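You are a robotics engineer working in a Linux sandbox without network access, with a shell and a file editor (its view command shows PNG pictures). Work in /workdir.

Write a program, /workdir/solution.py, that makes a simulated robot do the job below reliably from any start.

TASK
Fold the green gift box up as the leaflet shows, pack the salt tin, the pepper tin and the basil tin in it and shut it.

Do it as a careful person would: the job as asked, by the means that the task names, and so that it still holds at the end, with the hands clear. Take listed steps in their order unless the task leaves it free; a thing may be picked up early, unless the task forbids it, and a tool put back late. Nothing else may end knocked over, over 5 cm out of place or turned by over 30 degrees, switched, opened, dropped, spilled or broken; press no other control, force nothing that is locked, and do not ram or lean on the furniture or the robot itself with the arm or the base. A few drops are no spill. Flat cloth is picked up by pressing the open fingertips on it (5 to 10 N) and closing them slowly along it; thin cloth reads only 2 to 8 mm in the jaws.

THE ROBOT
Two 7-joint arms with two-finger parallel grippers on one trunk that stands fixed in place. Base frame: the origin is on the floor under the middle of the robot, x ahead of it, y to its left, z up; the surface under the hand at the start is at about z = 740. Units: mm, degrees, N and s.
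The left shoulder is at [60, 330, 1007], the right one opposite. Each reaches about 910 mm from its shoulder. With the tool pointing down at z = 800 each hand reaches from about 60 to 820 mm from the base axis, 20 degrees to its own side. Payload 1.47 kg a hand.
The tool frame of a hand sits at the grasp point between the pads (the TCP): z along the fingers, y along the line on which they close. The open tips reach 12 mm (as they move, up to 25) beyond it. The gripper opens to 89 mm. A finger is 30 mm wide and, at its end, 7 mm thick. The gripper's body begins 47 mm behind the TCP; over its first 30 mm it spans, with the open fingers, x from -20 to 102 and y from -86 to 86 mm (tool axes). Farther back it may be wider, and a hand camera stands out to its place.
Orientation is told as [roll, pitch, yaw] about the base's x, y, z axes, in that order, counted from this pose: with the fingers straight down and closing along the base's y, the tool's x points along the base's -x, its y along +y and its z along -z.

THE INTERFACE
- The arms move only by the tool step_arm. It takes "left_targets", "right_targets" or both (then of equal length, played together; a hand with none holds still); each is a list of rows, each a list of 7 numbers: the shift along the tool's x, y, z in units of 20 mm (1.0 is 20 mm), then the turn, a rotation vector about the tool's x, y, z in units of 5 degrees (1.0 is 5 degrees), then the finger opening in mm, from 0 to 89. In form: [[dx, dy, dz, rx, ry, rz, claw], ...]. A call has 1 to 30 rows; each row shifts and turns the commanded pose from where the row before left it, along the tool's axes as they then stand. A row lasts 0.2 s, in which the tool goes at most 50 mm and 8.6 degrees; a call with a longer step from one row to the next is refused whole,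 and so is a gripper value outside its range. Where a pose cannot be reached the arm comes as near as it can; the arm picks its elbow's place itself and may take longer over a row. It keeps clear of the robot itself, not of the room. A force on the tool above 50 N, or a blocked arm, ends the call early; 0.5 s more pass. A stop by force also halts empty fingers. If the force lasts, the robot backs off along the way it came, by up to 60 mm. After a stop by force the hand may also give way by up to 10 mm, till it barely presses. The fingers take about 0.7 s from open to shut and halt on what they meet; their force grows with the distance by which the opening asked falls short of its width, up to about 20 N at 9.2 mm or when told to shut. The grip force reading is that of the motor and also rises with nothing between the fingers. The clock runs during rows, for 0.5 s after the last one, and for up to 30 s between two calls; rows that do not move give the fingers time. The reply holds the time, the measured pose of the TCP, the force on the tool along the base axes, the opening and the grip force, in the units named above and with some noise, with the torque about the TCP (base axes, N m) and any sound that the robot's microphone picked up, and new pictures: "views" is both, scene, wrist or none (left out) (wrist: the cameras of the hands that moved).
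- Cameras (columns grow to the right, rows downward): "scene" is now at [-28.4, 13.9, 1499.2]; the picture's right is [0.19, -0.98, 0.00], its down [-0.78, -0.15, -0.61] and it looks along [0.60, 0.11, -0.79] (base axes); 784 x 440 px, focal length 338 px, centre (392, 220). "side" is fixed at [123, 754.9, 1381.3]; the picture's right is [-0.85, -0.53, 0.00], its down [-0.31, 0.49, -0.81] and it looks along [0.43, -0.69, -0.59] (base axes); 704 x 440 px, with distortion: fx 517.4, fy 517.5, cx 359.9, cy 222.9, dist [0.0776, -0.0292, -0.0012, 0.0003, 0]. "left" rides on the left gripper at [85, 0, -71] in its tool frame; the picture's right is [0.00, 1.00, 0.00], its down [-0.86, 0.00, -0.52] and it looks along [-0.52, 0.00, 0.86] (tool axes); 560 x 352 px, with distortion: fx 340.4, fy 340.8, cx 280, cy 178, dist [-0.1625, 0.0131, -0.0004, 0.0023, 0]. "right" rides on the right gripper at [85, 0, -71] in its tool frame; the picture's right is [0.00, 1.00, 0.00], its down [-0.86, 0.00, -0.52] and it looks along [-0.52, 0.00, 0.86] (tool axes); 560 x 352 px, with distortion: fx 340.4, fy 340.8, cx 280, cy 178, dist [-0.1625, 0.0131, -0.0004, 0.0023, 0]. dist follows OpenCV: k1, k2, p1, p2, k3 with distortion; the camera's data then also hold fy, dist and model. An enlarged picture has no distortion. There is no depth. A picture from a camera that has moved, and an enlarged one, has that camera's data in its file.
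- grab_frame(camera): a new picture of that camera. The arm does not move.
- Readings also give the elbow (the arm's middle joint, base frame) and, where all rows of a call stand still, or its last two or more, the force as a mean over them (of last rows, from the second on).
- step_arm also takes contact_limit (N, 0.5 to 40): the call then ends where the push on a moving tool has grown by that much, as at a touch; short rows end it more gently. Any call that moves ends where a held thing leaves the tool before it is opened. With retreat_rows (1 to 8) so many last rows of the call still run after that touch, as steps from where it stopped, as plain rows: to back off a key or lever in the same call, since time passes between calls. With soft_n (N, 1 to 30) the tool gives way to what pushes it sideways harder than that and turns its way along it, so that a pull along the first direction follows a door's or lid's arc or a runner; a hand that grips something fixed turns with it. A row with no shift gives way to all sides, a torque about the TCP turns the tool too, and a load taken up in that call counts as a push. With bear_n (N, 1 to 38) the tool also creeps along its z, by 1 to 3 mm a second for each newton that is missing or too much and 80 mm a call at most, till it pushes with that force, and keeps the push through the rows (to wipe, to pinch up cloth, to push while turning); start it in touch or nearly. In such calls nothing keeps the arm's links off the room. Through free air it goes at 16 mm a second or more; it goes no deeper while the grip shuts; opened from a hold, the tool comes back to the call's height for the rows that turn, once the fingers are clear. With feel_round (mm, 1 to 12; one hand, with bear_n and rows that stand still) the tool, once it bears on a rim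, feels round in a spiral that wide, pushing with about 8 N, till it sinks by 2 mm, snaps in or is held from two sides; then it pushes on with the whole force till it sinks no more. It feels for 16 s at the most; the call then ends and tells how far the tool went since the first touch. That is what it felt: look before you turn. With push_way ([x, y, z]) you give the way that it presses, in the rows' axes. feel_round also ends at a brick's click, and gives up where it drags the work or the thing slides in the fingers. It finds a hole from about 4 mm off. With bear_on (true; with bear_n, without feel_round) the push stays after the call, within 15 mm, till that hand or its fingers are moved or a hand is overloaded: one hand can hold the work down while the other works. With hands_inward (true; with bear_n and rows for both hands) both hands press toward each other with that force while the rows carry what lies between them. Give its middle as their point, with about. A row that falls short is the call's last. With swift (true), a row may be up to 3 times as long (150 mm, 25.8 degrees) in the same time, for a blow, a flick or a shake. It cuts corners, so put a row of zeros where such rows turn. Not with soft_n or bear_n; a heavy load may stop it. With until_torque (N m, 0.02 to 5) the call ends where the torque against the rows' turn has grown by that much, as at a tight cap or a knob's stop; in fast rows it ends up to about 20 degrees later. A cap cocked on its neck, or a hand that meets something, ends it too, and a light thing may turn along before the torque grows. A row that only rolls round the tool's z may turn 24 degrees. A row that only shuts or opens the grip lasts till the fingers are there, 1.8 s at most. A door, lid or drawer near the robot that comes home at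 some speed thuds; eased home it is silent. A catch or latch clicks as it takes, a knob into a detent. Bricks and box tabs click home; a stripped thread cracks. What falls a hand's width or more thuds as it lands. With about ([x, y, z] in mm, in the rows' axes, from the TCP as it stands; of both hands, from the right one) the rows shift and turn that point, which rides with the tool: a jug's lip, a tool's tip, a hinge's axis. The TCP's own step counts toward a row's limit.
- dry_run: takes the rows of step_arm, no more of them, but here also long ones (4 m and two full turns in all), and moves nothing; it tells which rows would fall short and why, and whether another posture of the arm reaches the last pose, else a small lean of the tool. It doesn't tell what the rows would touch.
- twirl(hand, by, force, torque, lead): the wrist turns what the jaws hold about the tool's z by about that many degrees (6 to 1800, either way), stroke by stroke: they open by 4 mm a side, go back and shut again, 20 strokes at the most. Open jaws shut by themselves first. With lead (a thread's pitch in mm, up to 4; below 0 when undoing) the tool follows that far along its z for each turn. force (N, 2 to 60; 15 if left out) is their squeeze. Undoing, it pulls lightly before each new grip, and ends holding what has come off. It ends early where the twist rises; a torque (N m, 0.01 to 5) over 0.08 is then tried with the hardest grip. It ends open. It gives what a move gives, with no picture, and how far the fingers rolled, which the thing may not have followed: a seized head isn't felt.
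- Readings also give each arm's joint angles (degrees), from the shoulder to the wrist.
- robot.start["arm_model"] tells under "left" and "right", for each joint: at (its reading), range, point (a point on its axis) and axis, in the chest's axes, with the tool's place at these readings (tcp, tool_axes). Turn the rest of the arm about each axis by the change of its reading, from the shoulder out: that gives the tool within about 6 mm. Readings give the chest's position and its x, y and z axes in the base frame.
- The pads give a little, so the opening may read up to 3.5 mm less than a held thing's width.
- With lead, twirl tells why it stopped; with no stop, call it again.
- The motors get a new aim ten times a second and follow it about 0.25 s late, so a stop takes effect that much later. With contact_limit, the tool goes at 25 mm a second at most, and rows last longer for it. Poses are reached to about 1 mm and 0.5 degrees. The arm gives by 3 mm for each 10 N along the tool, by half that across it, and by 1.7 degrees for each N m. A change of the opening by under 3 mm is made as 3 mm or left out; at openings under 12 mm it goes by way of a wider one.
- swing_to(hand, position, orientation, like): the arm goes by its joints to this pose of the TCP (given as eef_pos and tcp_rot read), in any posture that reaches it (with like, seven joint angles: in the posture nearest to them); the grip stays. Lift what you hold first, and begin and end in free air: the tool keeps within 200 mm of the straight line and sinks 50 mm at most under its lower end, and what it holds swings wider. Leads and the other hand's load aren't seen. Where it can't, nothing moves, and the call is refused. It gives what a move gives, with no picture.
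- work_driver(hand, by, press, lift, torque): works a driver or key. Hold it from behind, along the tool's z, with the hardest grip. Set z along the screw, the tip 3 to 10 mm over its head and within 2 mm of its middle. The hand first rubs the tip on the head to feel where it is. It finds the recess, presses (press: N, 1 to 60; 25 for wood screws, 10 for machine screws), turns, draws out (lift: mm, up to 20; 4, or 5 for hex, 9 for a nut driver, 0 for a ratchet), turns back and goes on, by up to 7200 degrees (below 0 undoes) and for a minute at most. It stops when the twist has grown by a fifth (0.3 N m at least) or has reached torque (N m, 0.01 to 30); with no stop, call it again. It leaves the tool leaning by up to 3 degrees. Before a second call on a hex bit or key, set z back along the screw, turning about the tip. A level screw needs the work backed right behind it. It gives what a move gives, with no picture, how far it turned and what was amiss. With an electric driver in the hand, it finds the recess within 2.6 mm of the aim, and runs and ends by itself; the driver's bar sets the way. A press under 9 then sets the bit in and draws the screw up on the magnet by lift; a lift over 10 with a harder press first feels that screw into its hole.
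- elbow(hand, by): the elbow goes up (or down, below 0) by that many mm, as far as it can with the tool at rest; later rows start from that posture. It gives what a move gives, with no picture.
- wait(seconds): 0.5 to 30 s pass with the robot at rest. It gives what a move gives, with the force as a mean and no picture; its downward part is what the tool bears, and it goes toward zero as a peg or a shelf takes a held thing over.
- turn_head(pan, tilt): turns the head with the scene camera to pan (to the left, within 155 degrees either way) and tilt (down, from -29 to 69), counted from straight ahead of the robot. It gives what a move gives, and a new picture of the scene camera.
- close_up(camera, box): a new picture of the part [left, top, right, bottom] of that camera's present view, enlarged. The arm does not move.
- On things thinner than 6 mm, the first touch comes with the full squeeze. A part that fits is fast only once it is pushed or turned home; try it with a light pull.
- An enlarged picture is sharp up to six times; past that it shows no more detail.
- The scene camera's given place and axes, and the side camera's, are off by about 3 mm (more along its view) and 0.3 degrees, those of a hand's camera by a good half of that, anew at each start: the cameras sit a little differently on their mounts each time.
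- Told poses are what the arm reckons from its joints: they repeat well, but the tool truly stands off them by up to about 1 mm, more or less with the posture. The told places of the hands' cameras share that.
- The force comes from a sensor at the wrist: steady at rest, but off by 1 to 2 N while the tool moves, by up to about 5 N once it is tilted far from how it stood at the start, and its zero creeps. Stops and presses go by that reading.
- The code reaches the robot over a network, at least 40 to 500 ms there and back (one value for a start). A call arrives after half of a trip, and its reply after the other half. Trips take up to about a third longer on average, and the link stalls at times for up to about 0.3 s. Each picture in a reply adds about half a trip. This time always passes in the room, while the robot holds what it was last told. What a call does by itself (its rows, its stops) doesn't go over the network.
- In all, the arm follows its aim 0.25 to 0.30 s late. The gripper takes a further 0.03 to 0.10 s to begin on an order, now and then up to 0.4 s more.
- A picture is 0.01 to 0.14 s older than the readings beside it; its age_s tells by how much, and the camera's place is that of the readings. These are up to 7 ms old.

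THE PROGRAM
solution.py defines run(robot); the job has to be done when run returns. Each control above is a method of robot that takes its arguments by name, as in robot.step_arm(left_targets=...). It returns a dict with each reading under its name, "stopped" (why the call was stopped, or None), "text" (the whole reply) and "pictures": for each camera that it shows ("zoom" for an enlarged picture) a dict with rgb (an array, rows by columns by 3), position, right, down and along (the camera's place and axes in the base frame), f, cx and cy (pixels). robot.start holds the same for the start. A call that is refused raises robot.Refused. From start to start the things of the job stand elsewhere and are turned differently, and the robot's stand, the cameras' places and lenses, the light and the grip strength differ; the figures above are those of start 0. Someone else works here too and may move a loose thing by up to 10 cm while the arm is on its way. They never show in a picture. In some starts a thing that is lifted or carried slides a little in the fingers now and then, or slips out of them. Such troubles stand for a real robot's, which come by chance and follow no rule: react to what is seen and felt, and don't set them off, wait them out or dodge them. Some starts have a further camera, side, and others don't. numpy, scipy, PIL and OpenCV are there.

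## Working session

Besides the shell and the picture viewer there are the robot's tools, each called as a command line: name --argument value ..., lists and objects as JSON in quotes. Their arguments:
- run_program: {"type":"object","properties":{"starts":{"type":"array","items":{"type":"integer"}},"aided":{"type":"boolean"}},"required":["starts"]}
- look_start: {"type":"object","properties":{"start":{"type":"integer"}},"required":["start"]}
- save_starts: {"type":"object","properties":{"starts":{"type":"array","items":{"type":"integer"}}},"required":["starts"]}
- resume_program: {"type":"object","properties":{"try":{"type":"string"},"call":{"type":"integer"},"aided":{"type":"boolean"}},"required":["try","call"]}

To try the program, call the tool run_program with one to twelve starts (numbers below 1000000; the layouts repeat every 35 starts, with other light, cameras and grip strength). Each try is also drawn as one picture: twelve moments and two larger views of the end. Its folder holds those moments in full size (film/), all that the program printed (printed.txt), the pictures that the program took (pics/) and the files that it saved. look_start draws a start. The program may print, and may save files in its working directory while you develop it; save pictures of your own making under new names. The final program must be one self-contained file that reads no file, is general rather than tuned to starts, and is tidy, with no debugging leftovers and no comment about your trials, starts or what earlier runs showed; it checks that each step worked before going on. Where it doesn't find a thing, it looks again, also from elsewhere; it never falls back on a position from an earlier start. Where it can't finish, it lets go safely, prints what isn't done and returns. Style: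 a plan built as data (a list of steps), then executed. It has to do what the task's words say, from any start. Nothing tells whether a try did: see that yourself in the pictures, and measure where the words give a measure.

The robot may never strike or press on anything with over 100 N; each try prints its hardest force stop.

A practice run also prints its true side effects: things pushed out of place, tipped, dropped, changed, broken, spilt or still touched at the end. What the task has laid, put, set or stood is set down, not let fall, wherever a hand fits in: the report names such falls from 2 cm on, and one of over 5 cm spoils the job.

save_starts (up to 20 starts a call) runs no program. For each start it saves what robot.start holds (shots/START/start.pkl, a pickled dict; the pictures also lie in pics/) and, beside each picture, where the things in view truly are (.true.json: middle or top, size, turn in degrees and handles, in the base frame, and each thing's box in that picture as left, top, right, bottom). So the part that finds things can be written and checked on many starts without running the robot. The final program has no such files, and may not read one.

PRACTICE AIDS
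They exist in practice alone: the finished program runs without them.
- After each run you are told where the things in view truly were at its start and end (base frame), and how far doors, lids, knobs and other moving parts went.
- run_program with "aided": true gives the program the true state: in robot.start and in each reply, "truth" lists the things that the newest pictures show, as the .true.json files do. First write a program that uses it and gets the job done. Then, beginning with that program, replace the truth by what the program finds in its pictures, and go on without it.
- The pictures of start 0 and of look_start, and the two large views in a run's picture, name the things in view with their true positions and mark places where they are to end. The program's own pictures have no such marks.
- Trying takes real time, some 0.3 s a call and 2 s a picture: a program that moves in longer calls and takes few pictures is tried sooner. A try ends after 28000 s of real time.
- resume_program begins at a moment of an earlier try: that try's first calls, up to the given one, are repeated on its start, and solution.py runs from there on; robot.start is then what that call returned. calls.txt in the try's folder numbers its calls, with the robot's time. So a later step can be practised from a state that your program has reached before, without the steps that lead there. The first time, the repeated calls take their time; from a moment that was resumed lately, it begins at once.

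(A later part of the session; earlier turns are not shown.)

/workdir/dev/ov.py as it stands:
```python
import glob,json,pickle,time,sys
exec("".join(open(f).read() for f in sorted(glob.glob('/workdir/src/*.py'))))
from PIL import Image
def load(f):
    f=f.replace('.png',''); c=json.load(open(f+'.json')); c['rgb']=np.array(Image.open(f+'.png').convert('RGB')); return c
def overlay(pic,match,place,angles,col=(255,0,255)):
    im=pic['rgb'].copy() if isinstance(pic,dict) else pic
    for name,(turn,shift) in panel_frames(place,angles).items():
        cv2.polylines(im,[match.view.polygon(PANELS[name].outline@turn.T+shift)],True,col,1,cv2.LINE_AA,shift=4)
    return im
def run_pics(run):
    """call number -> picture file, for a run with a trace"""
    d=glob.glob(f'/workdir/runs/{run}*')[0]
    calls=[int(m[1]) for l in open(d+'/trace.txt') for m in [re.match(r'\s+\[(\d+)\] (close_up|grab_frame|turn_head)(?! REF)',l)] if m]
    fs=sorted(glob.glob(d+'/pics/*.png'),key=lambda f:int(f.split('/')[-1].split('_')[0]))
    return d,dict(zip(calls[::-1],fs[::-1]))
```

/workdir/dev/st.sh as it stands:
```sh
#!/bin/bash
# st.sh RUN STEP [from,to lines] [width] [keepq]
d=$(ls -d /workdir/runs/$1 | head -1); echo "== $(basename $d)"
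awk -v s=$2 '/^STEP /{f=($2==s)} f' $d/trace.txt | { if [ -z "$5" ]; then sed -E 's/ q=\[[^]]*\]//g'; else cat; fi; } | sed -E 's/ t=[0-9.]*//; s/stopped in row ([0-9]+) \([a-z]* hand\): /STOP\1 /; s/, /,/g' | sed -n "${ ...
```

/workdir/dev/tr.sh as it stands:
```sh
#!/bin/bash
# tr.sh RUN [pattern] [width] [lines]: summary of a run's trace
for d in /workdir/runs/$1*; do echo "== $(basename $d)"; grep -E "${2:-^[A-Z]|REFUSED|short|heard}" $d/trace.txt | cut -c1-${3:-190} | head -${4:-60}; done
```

```bash
cd /workdir; dev/st.sh 077_start45 19 1,60 250 | sed -E 's/ (lfe|lbe|lo|lt|li|rfe|rbe|ro|rt|ri|fr|ba)=[-0-9.]+//g' | cut -c1-230; dev/tr.sh 077_start45 "^LOOK" 200 40 | tail -9
```

```text
== 077_start45
STEP 19 shut the lid (call 453) table=[386.8,340.2,-449.8]
  [454] shut_lid/approach R p=[380,-152,891] F=[0,1,0] g=0.0  | LID=-16 tu=61 rw=89 @486,-23,0
  [455] shut_lid/approach R p=[380,-151,815] F=[0,0,0] g=0.0  | LID=-16 tu=61 rw=89 @486,-23,0
  [456] shut_lid R p=[406,-92,809] F=[0,0,1] g=0.0  | LID=-16 rw=89 @486,-23,0
  [457] shut_lid/approach L p=[537,-44,988] F=[0,0,-1] g=88.5  | LID=-16 tu=61 lw=90 rw=89 @486,-23,0
  [458] shut_lid/approach L p=[536,-44,907] F=[0,0,0] g=88.5  | LID=-16 tu=61 lw=90 rw=89 @486,-23,0
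  [459] shut_lid L p=[434,-44,866] F=[1,0,2] g=89.1  | LID=57 tu=61 lw=90 rw=89 @484,-23,0
  [460] shut_lid R p=[582,-82,793] F=[0,0,1] g=0.0  | LID=57 tu=61 lw=90 rw=89 @484,-23,0
  [461] shut_lid R p=[562,-83,792] F=[0,0,1] g=0.0  | LID=57 tu=61 lw=90 rw=89 @484,-23,0
  [462] shut_lid L p=[446,-43,870] F=[0,0,1] g=66.3  | LID=55 tu=61 lw=90 rw=89 @480,-23,-1
  [463] shut_lid L p=[443,-43,855] F=[-1,1,1] g=39.3 STOP11 the held thing left the tool; | LID=60 tu=100 lw=90 rw=89 @489,-23,-1
  [464] shut_lid L p=[445,-44,856] F=[-4,1,2] g=39.6  | LID=60 tu=100 lw=90 rw=89 @490,-24,-1
  [465] shut_lid L p=[435,-45,839] F=[-7,1,7] g=40.5  | LID=69 tu=94 lw=90 rw=89 @492,-25,-1
  [466] shut_lid L p=[435,-43,851] F=[1,0,1] g=69.9  | LID=68 tu=65 lw=90 rw=89 @486,-24,-3
  [467] shut_lid L p=[428,-44,826] F=[3,2,9] g=71.7  | LID=86 tu=51 lw=90 rw=89 @482,-25,-4
  [468] shut_lid/wait L p=[428,-44,826] F=[3,2,9] g=71.7 R p=[563,-84,793] F=[0,0,1] g=0.0  | LID=86 tu=51 lw=90 rw=89 @482,-25,-4
  [469] shut_lid L p=[435,-43,861] F=[0,0,0] g=69.6  | LID=60 tu=51 lw=90 rw=89 @482,-25,-4
  [470] shut_lid R p=[583,-174,804] F=[0,0,1] g=0.0  | LID=60 tu=51 lw=90 rw=89 @482,-25,-4
  [471] rest/lift L p=[434,-44,1020] F=[0,0,-1] g=69.6  | LID=52 tu=51 lw=90 rw=89 @481,-25,-4
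  [472] rest L p=[440,339,1021] F=[0,0,0] g=69.6  | LID=52 tu=51 rw=89 @481,-25,-4
  [473] rest L p=[440,340,1020] F=[0,0,0] g=69.6  | LID=52 tu=51 rw=89 @481,-25,-4
  [474] rest/lift R p=[583,-173,1020] F=[0,0,1] g=0.0  | LID=52 tu=51 lw=90 rw=89 @481,-25,-4
  [475] rest R p=[441,-340,1021] F=[0,0,0] g=0.0  | LID=52 tu=51 lw=90 rw=89 @481,-25,-4
  [476] rest R p=[440,-341,1019] F=[0,-1,1] g=0.0  | LID=52 tu=51 lw=90 rw=89 @481,-25,-4
  [477] close_up
LOOK [477] [479.2,-25.6,-3.9] err=[-1.8,-0.6,0.1] LID=49/52 tu=90/51 lw=89/90 rw=89/89 1.5s [-43.0,-1.0,1] [41.5,8.9,3] [-1.2,2.9,2]
  [478] shut_lid/approach R p=[382,-186,917] F=[0,0,0] g=0.0  (row 8: the arm would meet the robot's body; short by 23.0 mm and 6.0 degrees) | LID=52 tu=51 lw=90 rw=89 @481,-25,-4
  [479] shut_lid/approach R p=[382,-186,917] F=[0,0,1] g=0.0  (row 1: the arm would meet the robot's body; short by 25.0 mm and 7.0 degrees) | LID=52 tu=51 lw=90 rw=89 @481,-25,-4
  [480] shut_lid/approach R p=[382,-186,917] F=[0,0,0] g=0.0  (row 1: the arm would meet the robot's body; short by 25.0 mm and 7.0 degrees) | LID=52 tu=51 lw=90 rw=89 @481,-25,-4
  [481] shut_lid/approach R p=[382,-186,917] F=[0,0,0] g=0.0  (row 1: the arm would meet the robot's body; short by 25.0 mm and 7.0 degrees) | LID=52 tu=51 lw=90 rw=89 @481,-25,-4
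  [482] shut_lid/approach R p=[382,-186,917] F=[0,0,1] g=0.0  (row 1: the arm would meet the robot's body; short by 25.0 mm and 7.0 degrees) | LID=52 tu=51 lw=90 rw=89 @481,-25,-4
  [483] shut_lid/approach R p=[382,-186,917] F=[0,0,0] g=0.0  (row 1: the arm would meet the robot's body; short by 25.0 mm and 7.0 degrees) | LID=52 tu=51 lw=90 rw=89 @481,-25,-4
  [484] shut_lid/approach R p=[382,-186,917] F=[0,0,0] g=0.0  (row 1: the arm would meet the robot's body; short by 37.0 mm and 5.0 degrees) | LID=52 tu=51 lw=90 rw=89 @481,-25,-4
  [485] shut_lid/approach R p=[382,-186,917] F=[0,0,0] g=0.0  (row 1: the arm would meet the robot's body; short by 37.0 mm and 5.0 degrees) | LID=52 tu=51 lw=90 rw=89 @481,-25,-4
  [486] shut_lid/approach R p=[382,-186,917] F=[0,0,0] g=0.0  (row 1: the arm would meet the robot's body; short by 37.0 mm and 5.0 degrees) | LID=52 tu=51 lw=90 rw=89 @481,-25,-4
  [487] shut_lid/approach R p=[382,-186,917] F=[0,0,0] g=0.0  (row 1: the arm would meet the robot's body; short by 37.0 mm and 5.0 degrees) | LID=52 tu=51 lw=90 rw=89 @481,-25,-4
  [488] shut_lid/approach R p=[382,-186,917] F=[0,0,0] g=0.0  (row 1: the arm would meet the robot's body; short by 37.0 mm and 5.0 degrees) | LID=52 tu=51 lw=90 rw=89 @481,-25,-4
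  [489] shut_lid/approach R p=[382,-186,917] F=[0,0,0] g=0.0  (row 1: the arm would meet the robot's body; short by 37.0 mm and 5.0 degrees) | LID=52 tu=51 lw=90 rw=89 @481,-25,-4
  [490] let_go R p=[382,-186,917] F=[0,0,0] g=0.0  (row 1: the arm would meet the robot's body; short by 14.0 mm and 0.0 degrees) | LID=52 tu=51 lw=90 rw=89 @481,-25,-4
  [491] let_go R p=[382,-186,917] F=[0,0,0] g=0.0  (row 1: the arm would meet the robot's body; short by 14.0 mm and 0.0 degrees) | LID=52 tu=51 lw=90 rw=89 @481,-25,-4
  [492] let_go R p=[382,-186,917] F=[0,0,0] g=0.0  (row 1: the arm would meet the robot's body; short by 14.0 mm and 0.0 degrees) | LID=52 tu=51 lw=90 rw=89 @481,-25,-4
  [493] let_go R p=[382,-186,917] F=[0,0,0] g=0.0  (row 1: the arm would meet the robot's body; short by 14.0 mm and 0.0 degrees) | LID=52 tu=51 lw=90 rw=89 @481,-25,-4
  [494] let_go R p=[382,-186,917] F=[0,0,0] g=0.0  (row 1: the arm would meet the robot's body; short by 14.0 mm and 0.0 degrees) | LID=52 tu=51 lw=90 rw=89 @481,-25,-4
  [495] let_go R p=[382,-186,917] F=[0,0,0] g=0.0  (row 1: the arm would meet the robot's body; short by 14.0 mm and 0.0 degrees) | LID=52 tu=51 lw=90 rw=89 @481,-25,-4
  [496] rest/lift R p=[381,-186,1021] F=[0,0,0] g=0.0  | LID=52 tu=51 lw=90 rw=89 @481,-25,-4
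  [497] rest R p=[440,-340,1020] F=[0,0,0] g=0.0  | LID=52 tu=51 lw=90 rw=89 @481,-25,-4
  [498] rest R p=[441,-340,1020] F=[0,0,1] g=0.0  | LID=52 tu=51 lw=90 rw=89 @481,-25,-4
  [499] close_up
LOOK [499] [479.6,-25.6,-3.9] err=[-1.4,-0.6,0.1] LID=49/52 tu=90/51 lw=89/90 rw=89/89 1.0s [-43.0,-1.0,1] [41.5,8.9,3] [-1.2,2.9,2]
  [500] shut_lid/approach R p=[382,-186,916] F=[0,0,0] g=0.0  (row 8: the arm would meet the robot's body; short by 21.0 mm and 6.0 degrees) | LID=52 tu=51 lw=90 rw=89 @481,-25,-4
  [501] shut_lid/approach R p=[382,-186,916] F=[0,0,0] g=0.0  (row 1: the arm would meet the robot's body; short by 25.0 mm and 7.0 degrees) | LID=52 tu=51 lw=90 rw=89 @481,-25,-4
  [502] shut_lid/approach R p=[382,-186,916] F=[0,0,0] g=0.0  (row 1: the arm would meet the robot's body; short by 25.0 mm and 7.0 degrees) | LID=52 tu=51 lw=90 rw=89 @481,-25,-4
  [503] shut_lid/approach R p=[382,-186,916] F=[0,0,0] g=0.0  (row 1: the arm would meet the robot's body; short by 25.0 mm and 7.0 degrees) | LID=52 tu=51 lw=90 rw=89 @481,-25,-4
  [504] shut_lid/approach R p=[382,-186,916] F=[0,0,0] g=0.0  (row 1: the arm would meet the robot's body; short by 25.0 mm and 7.0 degrees) | LID=52 tu=51 lw=90 rw=89 @481,-25,-4
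  [505] shut_lid/approach R p=[382,-186,916] F=[0,0,0] g=0.0  (row 1: the arm would meet the robot's body; short by 25.0 mm and 7.0 degrees) | LID=52 tu=51 lw=90 rw=89 @481,-25,-4
  [506] shut_lid/approach R p=[382,-186,916] F=[0,0,0] g=0.0  (row 1: the arm would meet the robot's body; short by 36.0 mm and 5.0 degrees) | LID=52 tu=51 lw=90 rw=89 @481,-25,-4
  [507] shut_lid/approach R p=[382,-186,916] F=[0,0,0] g=0.0  (row 1: the arm would meet the robot's body; short by 36.0 mm and 5.0 degrees) | LID=52 tu=51 lw=90 rw=89 @481,-25,-4
  [508] shut_lid/approach R p=[382,-186,916] F=[0,0,0] g=0.0  (row 1: the arm would meet the robot's body; short by 36.0 mm and 5.0 degrees) | LID=52 tu=51 lw=90 rw=89 @481,-25,-4
  [509] shut_lid/approach R p=[382,-186,916] F=[0,0,0] g=0.0  (row 1: the arm would meet the robot's body; short by 36.0 mm and 5.0 degrees) | LID=52 tu=51 lw=90 rw=89 @481,-25,-4
  [510] shut_lid/approach R p=[382,-186,916] F=[0,0,0] g=0.0  (row 1: the arm would meet the robot's body; short by 36.0 mm and 5.0 degrees) | LID=52 tu=51 lw=90 rw=89 @481,-25,-4
LOOK [346] [482.4, -25.4, -0.3] err=[-2.6, -0.4, -0.3] LID=-15/-16 lw=90/90 rw=89/89 0.9s
LOOK [367] [482.4, -25.6, 0.0] err=[-2.6, -0.6, 0.1] LID=-14/-15 tu=61/61 lw=89/90 rw=89/89 1.2s [-297.0, 16.0, -4] [289.0, 50.0, 77] [273.0, 254.0, -22]
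LOOK [395] [482.4, -23.5, 0.0] err=[-3.6, -0.5, 0.1] LID=-14/-16? tu=61/61 lw=90/90 rw=89/89 0.8s [-50.0, -5.0, 0] [291.0, 49.0, 77] [275.0, 253.0, -22]
LOOK [423] [482.4, -23.5, 0.0] err=[-3.6, -0.5, 0.1] LID=-14/-16? tu=61/61 lw=90/90 rw=89/89 0.6s [-50.0, -5.0, 0] [52.0, 3.0, 3] [275.0, 253.0, -22]
LOOK [452] [483.4, -23.5, 0.0] err=[-2.6, -0.5, 0.1] LID=-13/-16? tu=60/61 lw=90/90 rw=89/89 0.7s [-40.0, -3.0, 1] [41.0, 5.0, 3] [0.0, 0.0, 1]
LOOK [477] [479.2, -25.6, -3.9] err=[-1.8, -0.6, 0.1] LID=49/52 tu=90/51 lw=89/90 rw=89/89 1.5s [-43.0, -1.0, 1] [41.5, 8.9, 3] [-1.2, 2.9, 2]
LOOK [499] [479.6, -25.6, -3.9] err=[-1.4, -0.6, 0.1] LID=49/52 tu=90/51 lw=89/90 rw=89/89 1.0s [-43.0, -1.0, 1] [41.5, 8.9, 3] [-1.2, 2.9, 2]
LOOK [521] [479.6, -25.6, -3.9] err=[-1.4, -0.6, 0.1] LID=49/52 tu=90/51 lw=89/90 rw=89/89 0.8s [-43.0, -1.0, 1] [41.5, 8.9, 3] [-1.2, 2.9, 2]
LOOK [543] [479.6, -25.6, -3.9] err=[-1.4, -0.6, 0.1] LID=49/52 tu=90/51 lw=89/90 rw=89/89 0.8s [-43.0, -1.0, 1] [41.5, 8.9, 3] [-1.2, 2.9, 2]
```

```bash
cd /workdir; dev/st.sh 077_start47 19 1,50 350 | sed -E 's/ (lfe|lbe|lo|lt|li|rfe|rbe|ro|rt|ri|fr|ba)=[-0-9.]+//g' | cut -c1-200; dev/tr.sh 077_start47 "^LOOK|^STEP 1[5-9]|^TIN" 200 90 | tail -32
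```

```text
== 077_start47
STEP 19 shut the lid (call 470) table=[338.0,337.7,-448.3]
  [471] shut_lid/approach R p=[380,-157,890] F=[0,1,0] g=0.0  | LID=-19 tu=65 rw=90 @488,-30,-1
  [472] shut_lid/approach R p=[381,-157,815] F=[0,1,-1] g=0.0  | LID=-19 rw=90 @488,-30,-1
  [473] shut_lid R p=[408,-98,809] F=[0,1,-1] g=0.0  | LID=-19 rw=90 @488,-30,-1
  [474] shut_lid/approach L p=[544,-51,992] F=[0,1,0] g=88.9  | LID=-19 tu=65 lw=91 rw=90 @488,-30,-1
  [475] shut_lid/approach L p=[544,-52,910] F=[0,1,-1] g=88.9  | LID=-19 tu=65 lw=91 rw=90 @488,-30,-1
  [476] shut_lid L p=[438,-51,870] F=[0,2,2] g=89.3  | LID=53 tu=65 lw=91 rw=90 @487,-30,-1
  [477] shut_lid R p=[584,-93,792] F=[0,0,-1] g=0.0  | LID=53 tu=65 lw=91 rw=90 @487,-30,-1
  [478] shut_lid R p=[564,-92,792] F=[0,0,-1] g=0.0  | LID=53 tu=65 lw=91 rw=90 @487,-30,-1
  [479] shut_lid L p=[452,-51,875] F=[0,1,1] g=65.7  | LID=51 tu=65 lw=91 rw=90 @484,-30,-1
  [480] shut_lid L p=[450,-52,859] F=[-2,0,2] g=39.5  | LID=54 tu=112 lw=90 rw=90 @488,-54,-1
  [481] shut_lid L p=[441,-51,839] F=[-2,1,1] g=39.1  | LID=66 tu=109 lw=90 rw=90 @489,-54,-1
  [482] shut_lid L p=[438,-51,854] F=[0,2,2] g=70.7  | LID=64 tu=105 lw=90 rw=90 @486,-53,0
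  [483] shut_lid L p=[430,-52,828] F=[2,0,6] g=73.0  | LID=78 tu=100 lw=90 rw=90 @467,-54,-1
  [484] shut_lid/wait L p=[430,-52,827] F=[2,0,5] g=73.0 R p=[564,-92,792] F=[0,1,-1] g=0.0  | LID=78 tu=100 lw=90 rw=90 @467,-54,-1
  [485] shut_lid L p=[437,-51,864] F=[0,1,-1] g=70.3  | LID=77 tu=100 lw=90 rw=90 @467,-54,-1
  [486] shut_lid R p=[582,-182,803] F=[0,0,-1] g=0.0  | LID=77 tu=100 lw=90 rw=90 @467,-54,-1
  [487] rest/lift L p=[438,-50,1023] F=[-1,1,-1] g=70.3  | LID=77 tu=100 rw=90 @467,-54,-1
  [488] rest L p=[440,340,1022] F=[0,0,0] g=70.3  | LID=77 tu=100 rw=90 @467,-54,-1
  [489] rest L p=[441,340,1020] F=[0,1,0] g=70.3  | LID=77 tu=100 rw=90 @467,-54,-1
  [490] rest/lift R p=[583,-182,1020] F=[0,0,-1] g=0.0  | LID=77 tu=100 rw=90 @467,-54,-1
  [491] rest R p=[440,-339,1021] F=[0,0,-1] g=0.0  | LID=77 tu=100 rw=90 @467,-54,-1
  [492] rest R p=[440,-340,1020] F=[0,0,-1] g=0.0  | LID=77 tu=100 rw=90 @467,-54,-1
  [493] close_up
LOOK [493] [465.8,-54.6,-0.8] err=[-1.2,-0.6,0.2] LID=81/77 tu=93/100 lw=91/90? rw=87/90 1.5s [-22.8,-10.4,1] [59.2,-9.0,0] [19.2,-11.7,0]
  [494] take/approach R p=[411,-92,880] F=[0,1,0] g=39.9  | LID=77 tu=100 lw=90 rw=90 @467,-54,-1
  [495] take/approach R p=[411,-92,854] F=[0,0,0] g=39.9  | LID=77 tu=100 lw=90 rw=90 @467,-54,-1
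  [496] take/slide_on R p=[411,-92,847] F=[0,0,0] g=39.9 STOP1 the force on the tool changed | LID=77 tu=100 lw=90 rw=90 @466,-54,-1
  [497] let_go R p=[412,-92,932] F=[0,0,-1] g=39.9  | LID=77 tu=100 lw=90 rw=90 @466,-54,-1
  [498] rest/lift R p=[412,-92,1020] F=[0,1,-1] g=39.9  | LID=77 tu=100 lw=90 rw=90 @466,-54,-1
  [499] rest R p=[440,-340,1020] F=[0,1,-1] g=39.9  | LID=77 tu=100 rw=90 @466,-54,-1
  [500] rest R p=[441,-341,1020] F=[0,1,-1] g=39.9  | LID=77 tu=100 rw=90 @466,-54,-1
  [501] close_up
LOOK [501] [465.5,-54.8,-1.1] err=[-0.5,-0.8,-0.1] LID=81/77 tu=93/100 lw=90/90? rw=87/90 1.0s [-22.8,-9.4,1] [59.1,-8.0,0] [19.2,-10.7,0]
  [502] take/approach R p=[410,-92,880] F=[0,1,-1] g=39.9  | LID=77 tu=100 lw=90 rw=90 @466,-54,-1
  [503] take/approach R p=[411,-92,854] F=[0,1,0] g=39.9  | LID=77 tu=100 lw=90 rw=90 @466,-54,-1
  [504] take/slide_on R p=[411,-92,847] F=[-1,1,2] g=39.9 STOP1 the force on the tool changed | LID=78 tu=100 lw=90 rw=90 @466,-54,-1
  [505] let_go R p=[411,-92,931] F=[0,1,-1] g=39.9  | LID=77 tu=100 lw=90 rw=90 @466,-54,-1
  [506] rest/lift R p=[411,-92,1020] F=[0,1,-1] g=39.9  | LID=77 tu=100 lw=90 rw=90 @466,-54,-1
  [507] rest R p=[440,-340,1021] F=[0,0,0] g=39.9  | LID=77 tu=100 rw=90 @466,-54,-1
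  [508] rest R p=[441,-340,1020] F=[-1,0,-1] g=39.9  | LID=77 tu=100 rw=90 @466,-54,-1
  [509] close_up
LOOK [509] [465.5,-54.8,-0.8] err=[-0.5,-0.8,0.2] LID=81/77 tu=93/100 lw=90/90? rw=87/90 1.4s [-22.8,-9.4,1] [59.1,-8.0,0] [19.2,-10.7,0]
  [510] take/approach R p=[411,-92,879] F=[0,0,-1] g=39.9  | LID=77 tu=100 lw=90 rw=90 @466,-54,-1
  [511] take/approach R p=[412,-92,854] F=[0,1,0] g=39.9  | LID=77 tu=100 lw=90 rw=90 @466,-54,-1
  [512] take/slide_on R p=[412,-92,846] F=[-1,0,1] g=39.9 STOP1 the force on the tool changed | LID=78 tu=100 lw=90 rw=90 @465,-53,-1
  [513] let_go R p=[411,-92,932] F=[0,0,-1] g=39.9  | LID=78 tu=100 lw=90 rw=90 @465,-53,-1
  [514] rest/lift R p=[411,-92,1020] F=[0,0,-1] g=39.9  | LID=78 tu=100 lw=90 rw=90 @465,-53,-1
  [515] rest R p=[440,-339,1021] F=[0,1,-1] g=39.9  | LID=78 tu=100 rw=90 @465,-53,-1
  [516] rest R p=[440,-340,1021] F=[0,0,-1] g=39.9  | LID=78 tu=100 rw=90 @465,-53,-1
LOOK [134] [484.4, -30.5, -0.4] err=[0.4, -0.5, -0.4] fr=88/88? ba=81/80? LID=6/8? 0.9s
LOOK [164] [491.9, -27.6, 0.0] err=[0.9, -0.6, 0.0] fr=88/89? ba=75/72? LID=4/7? lfe=89/88 lbe=89/88? 1.3s
LOOK [194] [489.8, -28.2, -0.2] err=[-0.2, -0.2, -0.2] fr=90/90? ba=72/71? LID=5/7? lfe=89/88? lbe=89/88? rfe=84/85 rbe=91/91 1.9s
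LOOK [221] [489.8, -27.9, -0.1] err=[-0.2, -0.9, -0.1] fr=90/90? ba=75/71? LID=2/6? lfe=89/88? lbe=88/88? rfe=81/86 rbe=79/86 ro=49/50 rt=51/33 ri=45/63 2.2s
LOOK [258] [488.5, -28.8, -0.9] err=[-1.5, -0.8, 0.1] LID=2/4 rfe=86/86 rbe=79/87 ro=50/50 rt=51/33 ri=44/63 1.1s
LOOK [282] [489.2, -30.0, -0.9] err=[-0.8, -1.0, 0.1] LID=-15/-16 rfe=85/86 rbe=79/87 ro=50/50 rt=51/33 ri=44/63 1.2s
LOOK [309] [489.5, -31.5, -0.9] err=[-0.5, -1.5, 0.1] LID=-15/-16 0.5s
LOOK [328] [488.2, -31.2, -0.9] err=[-0.8, -1.2, 0.1] LID=-15/-16 rw=90/90 0.8s
LOOK [347] [487.1, -31.2, -0.9] err=[-0.9, -1.2, 0.1] LID=-14/-15 lw=91/91 rw=90/90 0.9s
STEP 15 fold the tuck flap (call 347) table=[338.0, 337.7, -448.3]
LOOK [368] [487.2, -30.6, -0.9] err=[-0.8, -0.6, 0.1] LID=-15/-19 tu=60/65 lw=91/91 rw=90/90 1.2s [-301.2, -46.3, 1] [251.9, 238.4, 46] [383.5, -26.3, -81]
STEP 16 pack the salt tin (call 368) table=[338.0, 337.7, -448.3]
TIN salt [446.0, 271.2, 1.0] err=[-1.0, -0.8, 1.0]
TIN pepper [720.0, -286.3, 45.0] err=[-2.0, -0.3, 0.0]
TIN basil [454.0, -413.8, 99.0] err=[-1.0, -0.8, 1.0]
TIN salt [450.0, 272.2, 0.0] err=[3.0, 0.2, 0.0]
LOOK [396] [487.2, -29.1, -0.9] err=[-0.8, -1.1, 0.1] LID=-15/-19 tu=60/65 lw=92/91 rw=90/90 0.8s [-50.0, -0.9, 0] [253.9, 238.5, 46] [385.5, -26.3, -81]
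STEP 17 pack the pepper tin (call 397) table=[338.0, 337.7, -448.3]
TIN pepper [720.0, -286.3, 45.0] err=[-2.0, -0.3, 0.0]
TIN basil [454.0, -413.8, 99.0] err=[-1.0, -0.8, 1.0]
TIN pepper [720.5, -287.3, 45.0] err=[-1.5, -1.3, 0.0]
TIN pepper [718.5, -290.5, 0.0] err=[2.5, -1.5, 0.0]
LOOK [440] [487.0, -30.6, -1.0] err=[0.0, -0.6, -0.1] LID=-15/-19 tu=60/65 lw=92/91 rw=90/90 0.7s [-51.0, -0.9, 0] [52.0, -1.1, 0] [383.5, -25.3, -81]
STEP 18 pack the basil tin (call 441) table=[338.0, 337.7, -448.3]
TIN basil [454.0, -413.8, 99.0] err=[-1.0, -0.8, 1.0]
TIN basil [455.0, -415.8, 99.0] err=[0.0, -2.8, 1.0]
LOOK [469] [487.0, -30.6, -1.0] err=[-1.0, -0.6, -0.1] LID=-15/-19 tu=60/65 lw=91/91 rw=90/90 0.7s [-40.0, -0.7, 0] [40.0, -1.3, 0] [0.0, -2.0, 0]
STEP 19 shut the lid (call 470) table=[338.0, 337.7, -448.3]
LOOK [493] [465.8, -54.6, -0.8] err=[-1.2, -0.6, 0.2] LID=81/77 tu=93/100 lw=91/90? rw=87/90 1.5s [-22.8, -10.4, 1] [59.2, -9.0, 0] [19.2, -11.7, 0]
LOOK [501] [465.5, -54.8, -1.1] err=[-0.5, -0.8, -0.1] LID=81/77 tu=93/100 lw=90/90? rw=87/90 1.0s [-22.8, -9.4, 1] [59.1, -8.0, 0] [19.2, -10.7, 0]
LOOK [509] [465.5, -54.8, -0.8] err=[-0.5, -0.8, 0.2] LID=81/77 tu=93/100 lw=90/90? rw=87/90 1.4s [-22.8, -9.4, 1] [59.1, -8.0, 0] [19.2, -10.7, 0]
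LOOK [517] [464.2, -54.6, -1.1] err=[-0.8, -1.6, -0.1] LID=79/78 tu=101/100 lw=90/90? rw=88/90 1.5s [-21.8, -10.4, 1] [59.2, -9.0, 0] [19.2, -11.7, 0]
```

```bash
cd /workdir; for d in runs/077_start* runs/075_start{3,13,15,36,39,51} runs/074_start0; do echo "$(basename $d) $(awk '/^STEP 19/{f=1} f' $d/trace.txt | grep -E 'shut_lid' | sed -n '1p;6p;9,15p' | sed -E 's/.* g=([0-9.]+) q=.*\|(.*)/\1 \2/; s/.*\|//; s/ (lfe|lbe|lo|lt|li|rfe|rbe|ro|rt|ri|fr|ba|lw|rw)=[-0-9.]+//g; s/LID=//; s/ tu=/\//; s/  */ /g' | tr '\n' '|') $(grep LOOK $d/trace.txt | grep -B1 -m1 'LID=[4-9][0-9]/' | head -1 | sed -E 's/.*err=(\[[^]]*\]).*/\1/')"; done
```

```text
077_start37 0.0 -18/63 @485,-50,-1|0.0 -18/63 @485,-50,-1|88.8 -18/63 @485,-50,-1|88.8 -18/63 @485,-50,-1|88.8 53/63 @484,-50,-1|0.0 53/63 @484,-50,-1|0.0 53/63 @484,-50,-1|66.3 51/63 @480,-50,-1|39.9 56/111 @487,-50,-1| [0.0, -0.4, -0.5]
077_start40 0.0 -18/64 @487,5,-1|89.2 54/64 @487,5,0|66.0 53/64 @484,5,-1|38.9 57/108 @491,5,-1|38.9 57/107 @491,5,-1|38.4 67/111 @491,4,-1|70.8 65/104 @484,5,-1|70.4 90/89 @480,4,-2| 90/89 @480,4,-2| [0.4, 1.2, 0.6]
077_start41 0.0 -18/64 @494,-22,1|89.2 54/64 @494,-22,1|66.0 51/64 @487,-22,1|39.6 56/108 @497,-22,1|39.6 56/108 @497,-21,1|38.9 67/113 @496,-21,1|70.0 64/104 @489,-21,1|70.0 90/89 @484,-22,0| 91/89 @484,-22,0| [0.3, 2.0, 0.5]
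077_start43 0.0 -18/64 @487,0,0|88.8 54/64 @487,0,0|66.4 51/64 @480,0,0|39.7 56/108 @490,0,0|39.7 67/111 @489,1,0|70.3 64/104 @483,1,0|70.3 90/89 @478,1,-1| 90/89 @478,1,-1|69.9 90/89 @478,1,-1| [-0.3, 0.2, 0.4]
077_start44 0.0 -18/62 @492,-48,0|89.2 54/62 @492,-48,1|66.3 51/62 @486,-48,0|39.3 56/110 @495,-47,0|39.3 67/112 @495,-47,0|70.7 64/104 @486,-47,0|71.2 92/88 @483,-47,0| 92/88 @483,-47,0|70.7 92/88 @483,-47,0| [0.6, 2.4, 0.3]
077_start45 0.0 -16/61 @486,-23,0|89.1 57/61 @484,-23,0|66.3 55/61 @480,-23,-1|39.3 60/100 @489,-23,-1|39.6 60/100 @490,-24,-1|40.5 69/94 @492,-25,-1|69.9 68/65 @486,-24,-3|71.7 86/51 @482,-25,-4| 86/51 @482,-25,-4| [-2.6, -0.5, 0.1]
077_start46 0.0 -18/63 @490,25,0|88.7 53/63 @488,25,1|66.5 49/63 @480,24,0|40.0 54/112 @491,24,0|40.0 55/112 @491,23,0|39.6 67/113 @491,23,0|70.4 64/104 @484,22,0|70.4 91/89 @481,22,-1| 91/89 @481,22,-1| [-0.5, 0.2, 0.1]
077_start47 0.0 -19/65 @488,-30,-1|89.3 53/65 @487,-30,-1|65.7 51/65 @484,-30,-1|39.5 54/112 @488,-54,-1|39.1 66/109 @489,-54,-1|70.7 64/105 @486,-53,0|73.0 78/100 @467,-54,-1| 78/100 @467,-54,-1|70.3 77/100 @467,-54,-1| [-1.0, -0.6, -0.1]
077_start49 0.0 -18/61 @487,51,0|88.8 54/61 @486,52,1|65.9 49/63 @475,51,0|38.0 56/111 @489,52,0|38.0 56/111 @489,52,0|38.0 68/112 @489,52,0|70.3 65/104 @480,52,0|70.3 92/88 @477,52,-1| 92/88 @477,52,-1| [-0.4, 0.8, 0.5]
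077_start52  
077_start53 0.0 -19/64 @489,-46,0|88.8 55/64 @488,-46,1|66.4 52/64 @482,-46,0|39.2 56/109 @490,-46,0|39.2 67/111 @490,-46,0|70.8 64/104 @482,-45,0|70.4 91/88 @478,-46,-1| 91/88 @478,-46,-1|70.4 91/88 @478,-46,-1| [-1.2, 1.5, 0.6]
077_start54 0.0 -14/61 @488,-25,-1|89.1 54/61 @486,-26,-1|65.9 52/61 @482,-25,-1|38.4 57/110 @490,-26,-1|38.4 68/113 @489,-25,-1|70.9 65/104 @480,-25,-2|70.5 92/88 @477,-24,-1| 92/88 @477,-24,-1|70.5 92/88 @477,-24,-1| [-1.4, -0.7, -0.2]
075_start3 0.0 -18/64 @491,-27,0|89.3 53/64 @489,-26,0|66.4 53/64 @488,-26,0|38.0 56/112 @493,-27,0|38.0 56/112 @493,-27,0|38.3 68/112 @494,-27,-1|70.8 65/104 @486,-27,-1|70.8 92/88 @482,-28,-2| 92/88 @482,-28,-2| [0.2, -1.7, -0.4]
075_start13 0.0 -16/63 @486,24,0|89.3 52/63 @484,24,0|66.2 50/63 @481,24,0|38.5 56/112 @488,24,0|38.9 66/114 @488,24,0|69.5 64/105 @483,24,0|69.5 89/90 @479,24,-1| 90/90 @479,24,-1|69.5 90/90 @479,24,-1| [-0.1, 0.4, 0.0]
075_start15 0.0 -17/61 @488,-26,0|88.8 54/61 @485,-26,1|66.5 50/61 @477,-26,0|38.4 56/109 @488,-25,1|38.9 56/109 @488,-25,1|38.4 67/111 @488,-25,1|69.9 64/104 @479,-26,0|69.9 91/89 @475,-26,-1| 91/88 @475,-26,-1| [-2.5, -0.2, 0.7]
075_start36 0.0 -19/63 @484,50,1|88.7 54/63 @484,50,2|66.3 50/63 @475,50,1|39.1 56/109 @486,50,1|39.1 56/109 @486,50,1|39.1 67/111 @486,51,1|70.7 64/104 @478,51,1|70.4 90/89 @474,50,0| 90/89 @474,50,0| [-0.2, -0.6, 0.4]
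075_start39 0.0 -18/64 @493,48,1|88.8 55/64 @492,48,1|65.9 52/64 @485,48,1|38.5 57/109 @495,48,1|38.9 57/110 @495,48,1|39.2 67/112 @495,47,1|69.9 64/104 @487,48,1|69.6 91/88 @483,47,1| 91/88 @483,47,1| [-0.1, -1.0, 0.1]
075_start51 0.0 -17/62 @491,-53,1|89.2 52/62 @490,-53,1|66.4 50/62 @483,-53,0|39.3 55/111 @493,-53,0|40.0 66/112 @493,-52,0|70.9 64/105 @488,-52,0|70.9 89/90 @484,-53,-1| 90/90 @484,-53,-1|70.5 90/90 @484,-53,-1| [-1.0, -1.0, -0.7]
074_start0 0.0 -15/62 @491,22,1|88.9 55/62 @491,21,1|66.2 52/62 @484,21,0|40.0 57/106 @495,20,1|40.7 66/108 @495,21,0|70.6 67/104 @493,20,0|70.6 91/88 @490,20,-1| 91/88 @490,20,-1|69.8 91/88 @490,20,-1| [-0.1, -1.1, -0.4]
```

```bash
cd /workdir; grep -n "held thing" runs/07[4-7]*/trace.txt | sed -E 's/ q=\[[^]]*\]//g; s/\|.*//' | cut -c1-170; dev/st.sh 077_start52 18 1,45 350 | sed -E 's/ (lfe|lbe|lo|lt|li|rfe|rbe|ro|rt|ri|fr|ba|lw|rw|tu|LID)=[-0-9.]+//g' | cut -c1-200
```

```text
runs/074_start0/trace.txt:260:  [232] t=541.6 latch_first_side/press_home L p=[502, 107, 787] F=[0, -2, -1] g=14.0 stopped in row 3 (left hand): the held thing left the t
runs/074_start0/trace.txt:316:  [284] t=642.6 latch_second_side/press_home R p=[503, -66, 788] F=[1, -1, 2] g=13.0 stopped in row 3 (right hand): the held thing left the 
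runs/075_start13/trace.txt:318:  [286] t=609.4 press_home/curl R p=[499, -62, 792] F=[-1, -2, 2] g=14.8 stopped in row 10 (right hand): the held thing left the tool 
runs/075_start15/trace.txt:552:  [496] t=945.4 shut_lid L p=[448, -46, 858] F=[-2, 0, 2] g=38.4 stopped in row 11 (left hand): the held thing left the tool; 
runs/075_start17/trace.txt:330:  [297] t=677.5 latch_second_side/press_home R p=[497, -42, 787] F=[1, 1, 0] g=14.1 stopped in row 3 (right hand): the held thing left the 
runs/075_start3/trace.txt:554:  [493] t=915.5 shut_lid L p=[455, -48, 856] F=[-1, 0, 2] g=38.0 stopped in row 11 (left hand): the held thing left the tool; 
runs/075_start36/trace.txt:494:  [440] t=1027.8 shut_lid L p=[446, 28, 857] F=[-1, -1, 2] g=39.1 stopped in row 11 (left hand): the held thing left the tool; 
runs/075_start39/trace.txt:530:  [474] t=1054.4 shut_lid L p=[455, 27, 856] F=[-2, -1, 2] g=38.5 stopped in row 11 (left hand): the held thing left the tool; 
runs/075_start51/trace.txt:264:  [236] t=562.1 press_home/curl L p=[504, 32, 791] F=[0, 0, 1] g=13.7 stopped in row 10 (left hand): the held thing left the tool; 
runs/075_start51/trace.txt:265:  [237] t=562.9 press_home/curl L p=[504, 32, 791] F=[-1, 0, 1] g=13.7 stopped in row 1 (left hand): the held thing left the tool;  
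runs/075_start51/trace.txt:321:  [289] t=667.6 press_home/curl R p=[501, -139, 790] F=[-1, 1, 0] g=14.8 stopped in row 10 (right hand): the held thing left the tool 
runs/077_start37/trace.txt:270:  [242] t=509.0 latch_first_side/press_home L p=[503, 32, 788] F=[0, -1, 1] g=11.6 stopped in row 3 (left hand): the held thing left the to
runs/077_start37/trace.txt:273:  [245] t=514.3 press_home/press L p=[503, 32, 781] F=[0, 0, 2] g=13.9 stopped in row 3 (left hand): the held thing left the tool;  
runs/077_start40/trace.txt:46:  [38] t=49.0 park_tin/pick_tin R p=[342, -253, 802] F=[0, 0, 0] g=28.1 stopped in row 3 (right hand): the held thing left the tool; 
runs/077_start40/trace.txt:309:  [275] t=537.5 press_home/curl L p=[504, 83, 791] F=[-1, 0, 0] g=14.7 stopped in row 10 (left hand): the held thing left the tool; 
runs/077_start40/trace.txt:581:  [519] t=994.3 shut_lid L p=[450, -13, 856] F=[-3, -1, 1] g=38.9 stopped in row 11 (left hand): the held thing left the tool; 
runs/077_start41/trace.txt:212:  [187] t=411.8 crease_side/raise_side R p=[504, -112, 805] F=[0, -1, 3] g=58.8 stopped in row 16 (right hand): the held thing left the too
runs/077_start41/trace.txt:497:  [443] t=897.0 shut_lid L p=[458, -41, 856] F=[-1, 1, 1] g=39.6 stopped in row 11 (left hand): the held thing left the tool; 
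runs/077_start43/trace.txt:246:  [219] t=491.0 latch_first_side/press_home L p=[502, 84, 787] F=[1, -1, 1] g=14.5 stopped in row 3 (left hand): the held thing left the to
runs/077_start43/trace.txt:302:  [271] t=594.0 latch_second_side/press_home R p=[499, -86, 787] F=[0, 2, 0] g=14.5 stopped in row 3 (right hand): the held thing left the 
runs/077_start44/trace.txt:212:  [187] t=465.1 crease_side/raise_side R p=[503, -134, 805] F=[-1, -1, 2] g=58.5 stopped in row 16 (right hand): the held thing left the to
runs/077_start44/trace.txt:246:  [219] t=539.8 press_home/curl L p=[504, 35, 792] F=[-1, 0, 2] g=14.8 stopped in row 10 (left hand): the held thing left the tool; 
runs/077_start45/trace.txt:267:  [239] t=570.0 latch_first_side/press_home L p=[500, 59, 787] F=[0, -1, 0] g=15.3 stopped in row 3 (left hand): the held thing left the to
runs/077_start45/trace.txt:518:  [463] t=1035.3 shut_lid L p=[443, -43, 855] F=[-1, 1, 1] g=39.3 stopped in row 11 (left hand): the held thing left the tool; 
runs/077_start46/trace.txt:472:  [422] t=955.3 pack_tin R p=[461, -119, 854] F=[0, 1, 0] g=28.1 stopped in row 3 (right hand): the held thing left the tool; 
runs/077_start46/trace.txt:557:  [497] t=1091.8 shut_lid L p=[453, 5, 857] F=[0, -3, 1] g=40.0 stopped in row 11 (left hand): the held thing left the tool; 
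runs/077_start47/trace.txt:266:  [238] t=546.7 press_home/curl L p=[502, 57, 793] F=[-1, 1, 0] g=16.0 stopped in row 10 (left hand): the held thing left the tool; 
runs/077_start47/trace.txt:268:  [240] t=549.1 latch_first_side/press_home L p=[502, 57, 787] F=[0, 0, 1] g=13.7 stopped in row 3 (left hand): the held thing left the too
runs/077_start49/trace.txt:437:  [389] t=907.3 pack_tin/pick_tin R p=[628, -242, 803] F=[-1, 0, 0] g=27.9 stopped in row 3 (right hand): the held thing left the tool; 
runs/077_start49/trace.txt:521:  [463] t=1049.3 shut_lid L p=[450, 31, 857] F=[-1, 0, 2] g=38.0 stopped in row 11 (left hand): the held thing left the tool; 
runs/077_start52/trace.txt:489:  [436] t=925.8 pack_tin R p=[454, -15, 852] F=[0, 0, 0] g=28.1 stopped in row 7 (right hand): the held thing left the tool; heard: thud 
runs/077_start54/trace.txt:248:  [221] t=502.6 latch_first_side/press_home L p=[502, 58, 787] F=[0, 1, 0] g=13.1 stopped in row 3 (left hand): the held thing left the too
== 077_start52
STEP 18 pack the basil tin (call 422) table=[287.8,486.2,-295.8]
  [423] close_up
  [424] close_up
TIN basil [364.8,-237.8,0.0] err=[-0.2,2.2,0.0]
  [425] dry_run
  [426] pick_tin/approach R p=[339,-237,940] F=[0,0,0] g=60.0  | @484,49,1
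  [427] pick_tin/approach R p=[339,-238,868] F=[0,0,0] g=60.0  | @484,49,1
  [428] hand_view/wait L p=[440,340,1020] F=[1,1,0] g=0.0 R p=[339,-237,868] F=[0,0,0] g=60.0  | @484,49,1
  [429] grab_frame
TIN basil [367.3,-241.3,0.0] err=[2.3,-1.3,0.0]
  [430] take/approach R p=[356,-241,798] F=[0,0,0] g=60.0  | @484,49,1
  [431] take/slide_on R p=[362,-241,770] F=[0,0,0] g=60.0  | @484,49,1
  [432] slide_on/grip R p=[362,-241,770] F=[0,0,0] g=39.9  | @484,49,1
  [433] slide_on/wait L p=[440,340,1020] F=[1,1,1] g=0.0 R p=[362,-241,770] F=[0,0,0] g=39.9  | @484,49,1
  [434] pack_tin/pick_tin R p=[362,-241,805] F=[0,0,0] g=39.9  | @484,49,1
  [435] pack_tin/approach R p=[459,-161,853] F=[0,0,0] g=39.9  | @484,49,1
  [436] pack_tin R p=[454,-15,852] F=[0,0,0] g=28.1 STOP7 the held thing left the tool; heard: thud | @484,49,1
  [437] pack_tin R p=[476,50,818] F=[0,0,0] g=28.1  | @484,49,1
  [438] pack_tin/set_down R p=[480,51,793] F=[0,0,0] g=28.1  | @484,49,1
  [439] let_go R p=[462,50,876] F=[0,0,0] g=28.1  | @484,49,1
  [440] rest/lift R p=[461,49,1021] F=[0,0,0] g=28.1  | @484,49,1
  [441] rest R p=[439,-341,1018] F=[0,0,0] g=28.1  | @484,49,1
  [442] rest R p=[440,-340,1020] F=[0,0,0] g=28.1  | @484,49,1
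  [443] close_up
LOOK [443] [482.5,49.5,1.3] err=[-1.5,0.5,0.3]/-15/62/90/91 0.6s [-52.0,1.9,-1] [52.0,0.1,0] [116.5,-31.0,2]
  [444] close_up
  [445] close_up
  [446] close_up
TIN basil [452.8,-66.8,3.0] err=[-2.2,1.2,0.0]
  [447] dry_run
  [448] pick_tin/approach R p=[427,-68,939] F=[0,0,0] g=60.0  | @484,49,1
  [449] pick_tin/approach R p=[426,-67,868] F=[0,0,0] g=60.0  | @484,49,1
  [450] hand_view/wait L p=[440,340,1020] F=[0,0,1] g=0.0 R p=[426,-68,868] F=[0,0,0] g=60.0  | @484,49,1
  [451] grab_frame
TIN basil [456.3,-69.3,3.0] err=[1.3,-1.3,0.0]
  [452] take/approach R p=[446,-68,804] F=[2,2,7] g=63.5  | @486,42,2
  [453] take/slide_on R p=[446,-64,804] F=[0,0,4] g=62.7 STOP1 the force on the tool changed | @486,43,2
  [454] let_go R p=[446,-62,802] F=[0,0,4] g=62.7 STOP1 the force on the tool changed | @487,42,1
  [455] let_go/grip R p=[447,-63,802] F=[0,1,4] g=62.7  | @487,42,1
  [456] let_go R p=[428,-67,884] F=[0,0,0] g=59.7  | @486,33,1
  [457] rest/lift R p=[428,-66,1020] F=[0,0,0] g=59.7  | @486,33,1
  [458] rest R p=[439,-339,1022] F=[0,0,0] g=59.7  | @486,33,1
  [459] rest R p=[440,-340,1020] F=[0,0,0] g=59.7  | @486,33,1
  [460] close_up
LOOK [460] [483.8,33.5,1.5] err=[-2.2,0.5,0.5]/-15/62/90/91 1.0s [20.0,0.7,0] [60.0,-1.0,0] [111.4,-33.9,0]
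```

```bash
cd /workdir; for d in runs/077_start* runs/075_start{3,13,15,36,39,51} runs/074_start0; do echo "$(basename $d | cut -c10-) $(grep LOOK $d/trace.txt | grep -B1 -m1 'LID=[4-9][0-9]/' | head -1 | sed -E 's/LOOK \[[0-9]*\] (\[[^]]*\]).*/\1/') $(awk '/^STEP 19/{f=1} f' $d/trace.txt | grep -E 'shut_lid L' | sed -n '1,3p' | sed -E 's/.* p=(\[[^]]*\]).* q=(\[[^]]*\]).*/\1/; s/, /,/g' | tr '\n' ' ') $(awk '/^STEP 19/{f=1} f' $d/trace.txt | grep -E 'shut_lid L' | sed -n '1p' | sed -E 's/.* q=(\[[^]]*\]).*/\1/; s/, /,/g')"; done; dev/st.sh 077_start53 18 1,25 350 | sed -E 's/ (lfe|lbe|lo|lt|li|rfe|rbe|ro|rt|ri|fr|ba|lw|rw|tu|LID)=[-0-9.]+//g' | cut -c1-150 | tail -16
```

```text
37 [485.0, -50.4, -1.5] [437,-70,868] [450,-70,872] [448,-70,857]  [-3,45,61,94,-31,72,-27]
40 [487.4, 6.2, -0.4] [439,-14,867] [452,-13,872] [450,-13,856]  [-18,47,73,103,-37,73,-24]
41 [494.3, -20.0, 1.5] [447,-41,867] [460,-41,872] [458,-41,856]  [-13,51,72,97,-40,75,-20]
43 [486.6, 0.2, 0.4] [438,-20,868] [451,-21,872] [450,-21,857]  [-12,38,63,104,-27,68,-30]
44 [492.6, -45.6, 0.3] [446,-66,867] [458,-65,872] [457,-66,856]  [-7,51,68,92,-38,76,-22]
45 [483.4, -23.5, 0.0] [434,-44,866] [446,-43,870] [443,-43,855]  [-11,47,68,99,-36,72,-23]
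46 [489.5, 25.2, 0.1] [442,5,867] [454,5,872] [453,5,857]  [-23,49,76,106,-40,74,-23]
47 [487.0, -30.6, -1.0] [438,-51,870] [452,-51,875] [450,-52,859]  [-10,47,68,97,-36,73,-24]
49 [486.6, 51.8, 0.5] [439,31,867] [451,31,872] [450,31,857]  [-90,-31,117,110,35,70,-78]
52   
53 [487.8, -44.5, 0.6] [439,-66,867] [452,-65,872] [451,-66,857]  [-7,49,67,95,-36,74,-22]
54 [486.6, -25.7, -1.2] [438,-45,866] [452,-45,871] [450,-46,856]  [-7,42,62,99,-29,70,-28]
3 [491.2, -28.7, -0.4] [445,-47,867] [457,-48,871] [455,-48,856]  [-10,50,69,96,-38,75,-23]
13 [485.8, 24.4, 0.0] [439,5,869] [452,5,874] [450,5,858]  [-16,34,62,108,-24,66,-34]
15 [485.5, -26.2, 0.6] [438,-47,868] [450,-46,873] [448,-46,858]  [-8,43,64,99,-31,70,-26]
36 [483.8, 49.4, 1.4] [436,28,868] [449,29,872] [446,28,857]  [-22,33,66,112,-24,65,-34]
39 [492.9, 47.0, 1.1] [444,26,867] [457,27,872] [455,27,856]  [-20,33,63,110,-24,66,-35]
51 [490.0, -54.0, 0.4] [444,-75,869] [456,-75,873] [454,-75,857]  [-4,50,66,92,-36,75,-22]
0 [490.8, 20.9, 0.6] [443,1,866] [455,1,871] [454,0,855]  [-19,42,70,106,-33,70,-27]
TIN basil [678.1,-294.6,157.0] err=[2.1,1.4,1.0]
  [429] take/approach R p=[667,-290,799] F=[0,1,0] g=60.0  | @489,-46,0
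  [430] take/slide_on R p=[673,-292,770] F=[0,1,0] g=60.0  | @489,-46,0
  [431] slide_on/grip R p=[673,-292,770] F=[1,1,0] g=28.0  | @489,-46,0
  [432] slide_on/wait L p=[440,339,1020] F=[0,0,0] g=0.0 R p=[673,-292,770] F=[1,1,0] g=28.0  | @489,-46,0
  [433] let_go R p=[656,-286,852] F=[1,1,0] g=28.0  | @489,-46,0
  [434] rest/lift R p=[657,-286,1021] F=[0,1,-1] g=28.0  | @489,-46,0
  [435] rest R p=[441,-341,1021] F=[0,1,0] g=28.0  | @489,-46,0
  [436] rest R p=[441,-340,1020] F=[0,1,0] g=28.0  | @489,-46,0
  [437] close_up
LOOK [437] [487.8,-44.5,0.6] err=[-1.2,1.5,0.6]/-19/64/87/90 0.6s [-54.0,-6.0,1] [52.0,5.0,1] [243.0,108.0,-23]
  [438] close_up
  [439] close_up
  [440] close_up
TIN basil [599.1,-287.6,158.0] err=[2.1,1.4,1.0]
  [441] dry_run
```

```bash
cd /workdir; ls start0/pics; python3 - <<'EOF'
exec(open('/workdir/dev/ov.py').read())
d,pics=run_pics('077_start45'); a=np.array(Image.open(pics[477]).convert('RGB'))
d,pics=run_pics('077_start47'); b=np.array(Image.open(pics[493]).convert('RGB'))
d,pics=run_pics('077_start52'); c=np.array(Image.open(pics[443]).convert('RGB')); e=np.array(Image.open(pics[460]).convert('RGB'))
Image.fromarray(np.vstack([np.hstack([a,b]),np.hstack([c,e])])).save('/tmp/o.png')
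EOF
```

```text
000_left.json
000_left.png
000_right.json
000_right.png
000_scene.json
000_scene.png
000_side.json
000_side.png
```

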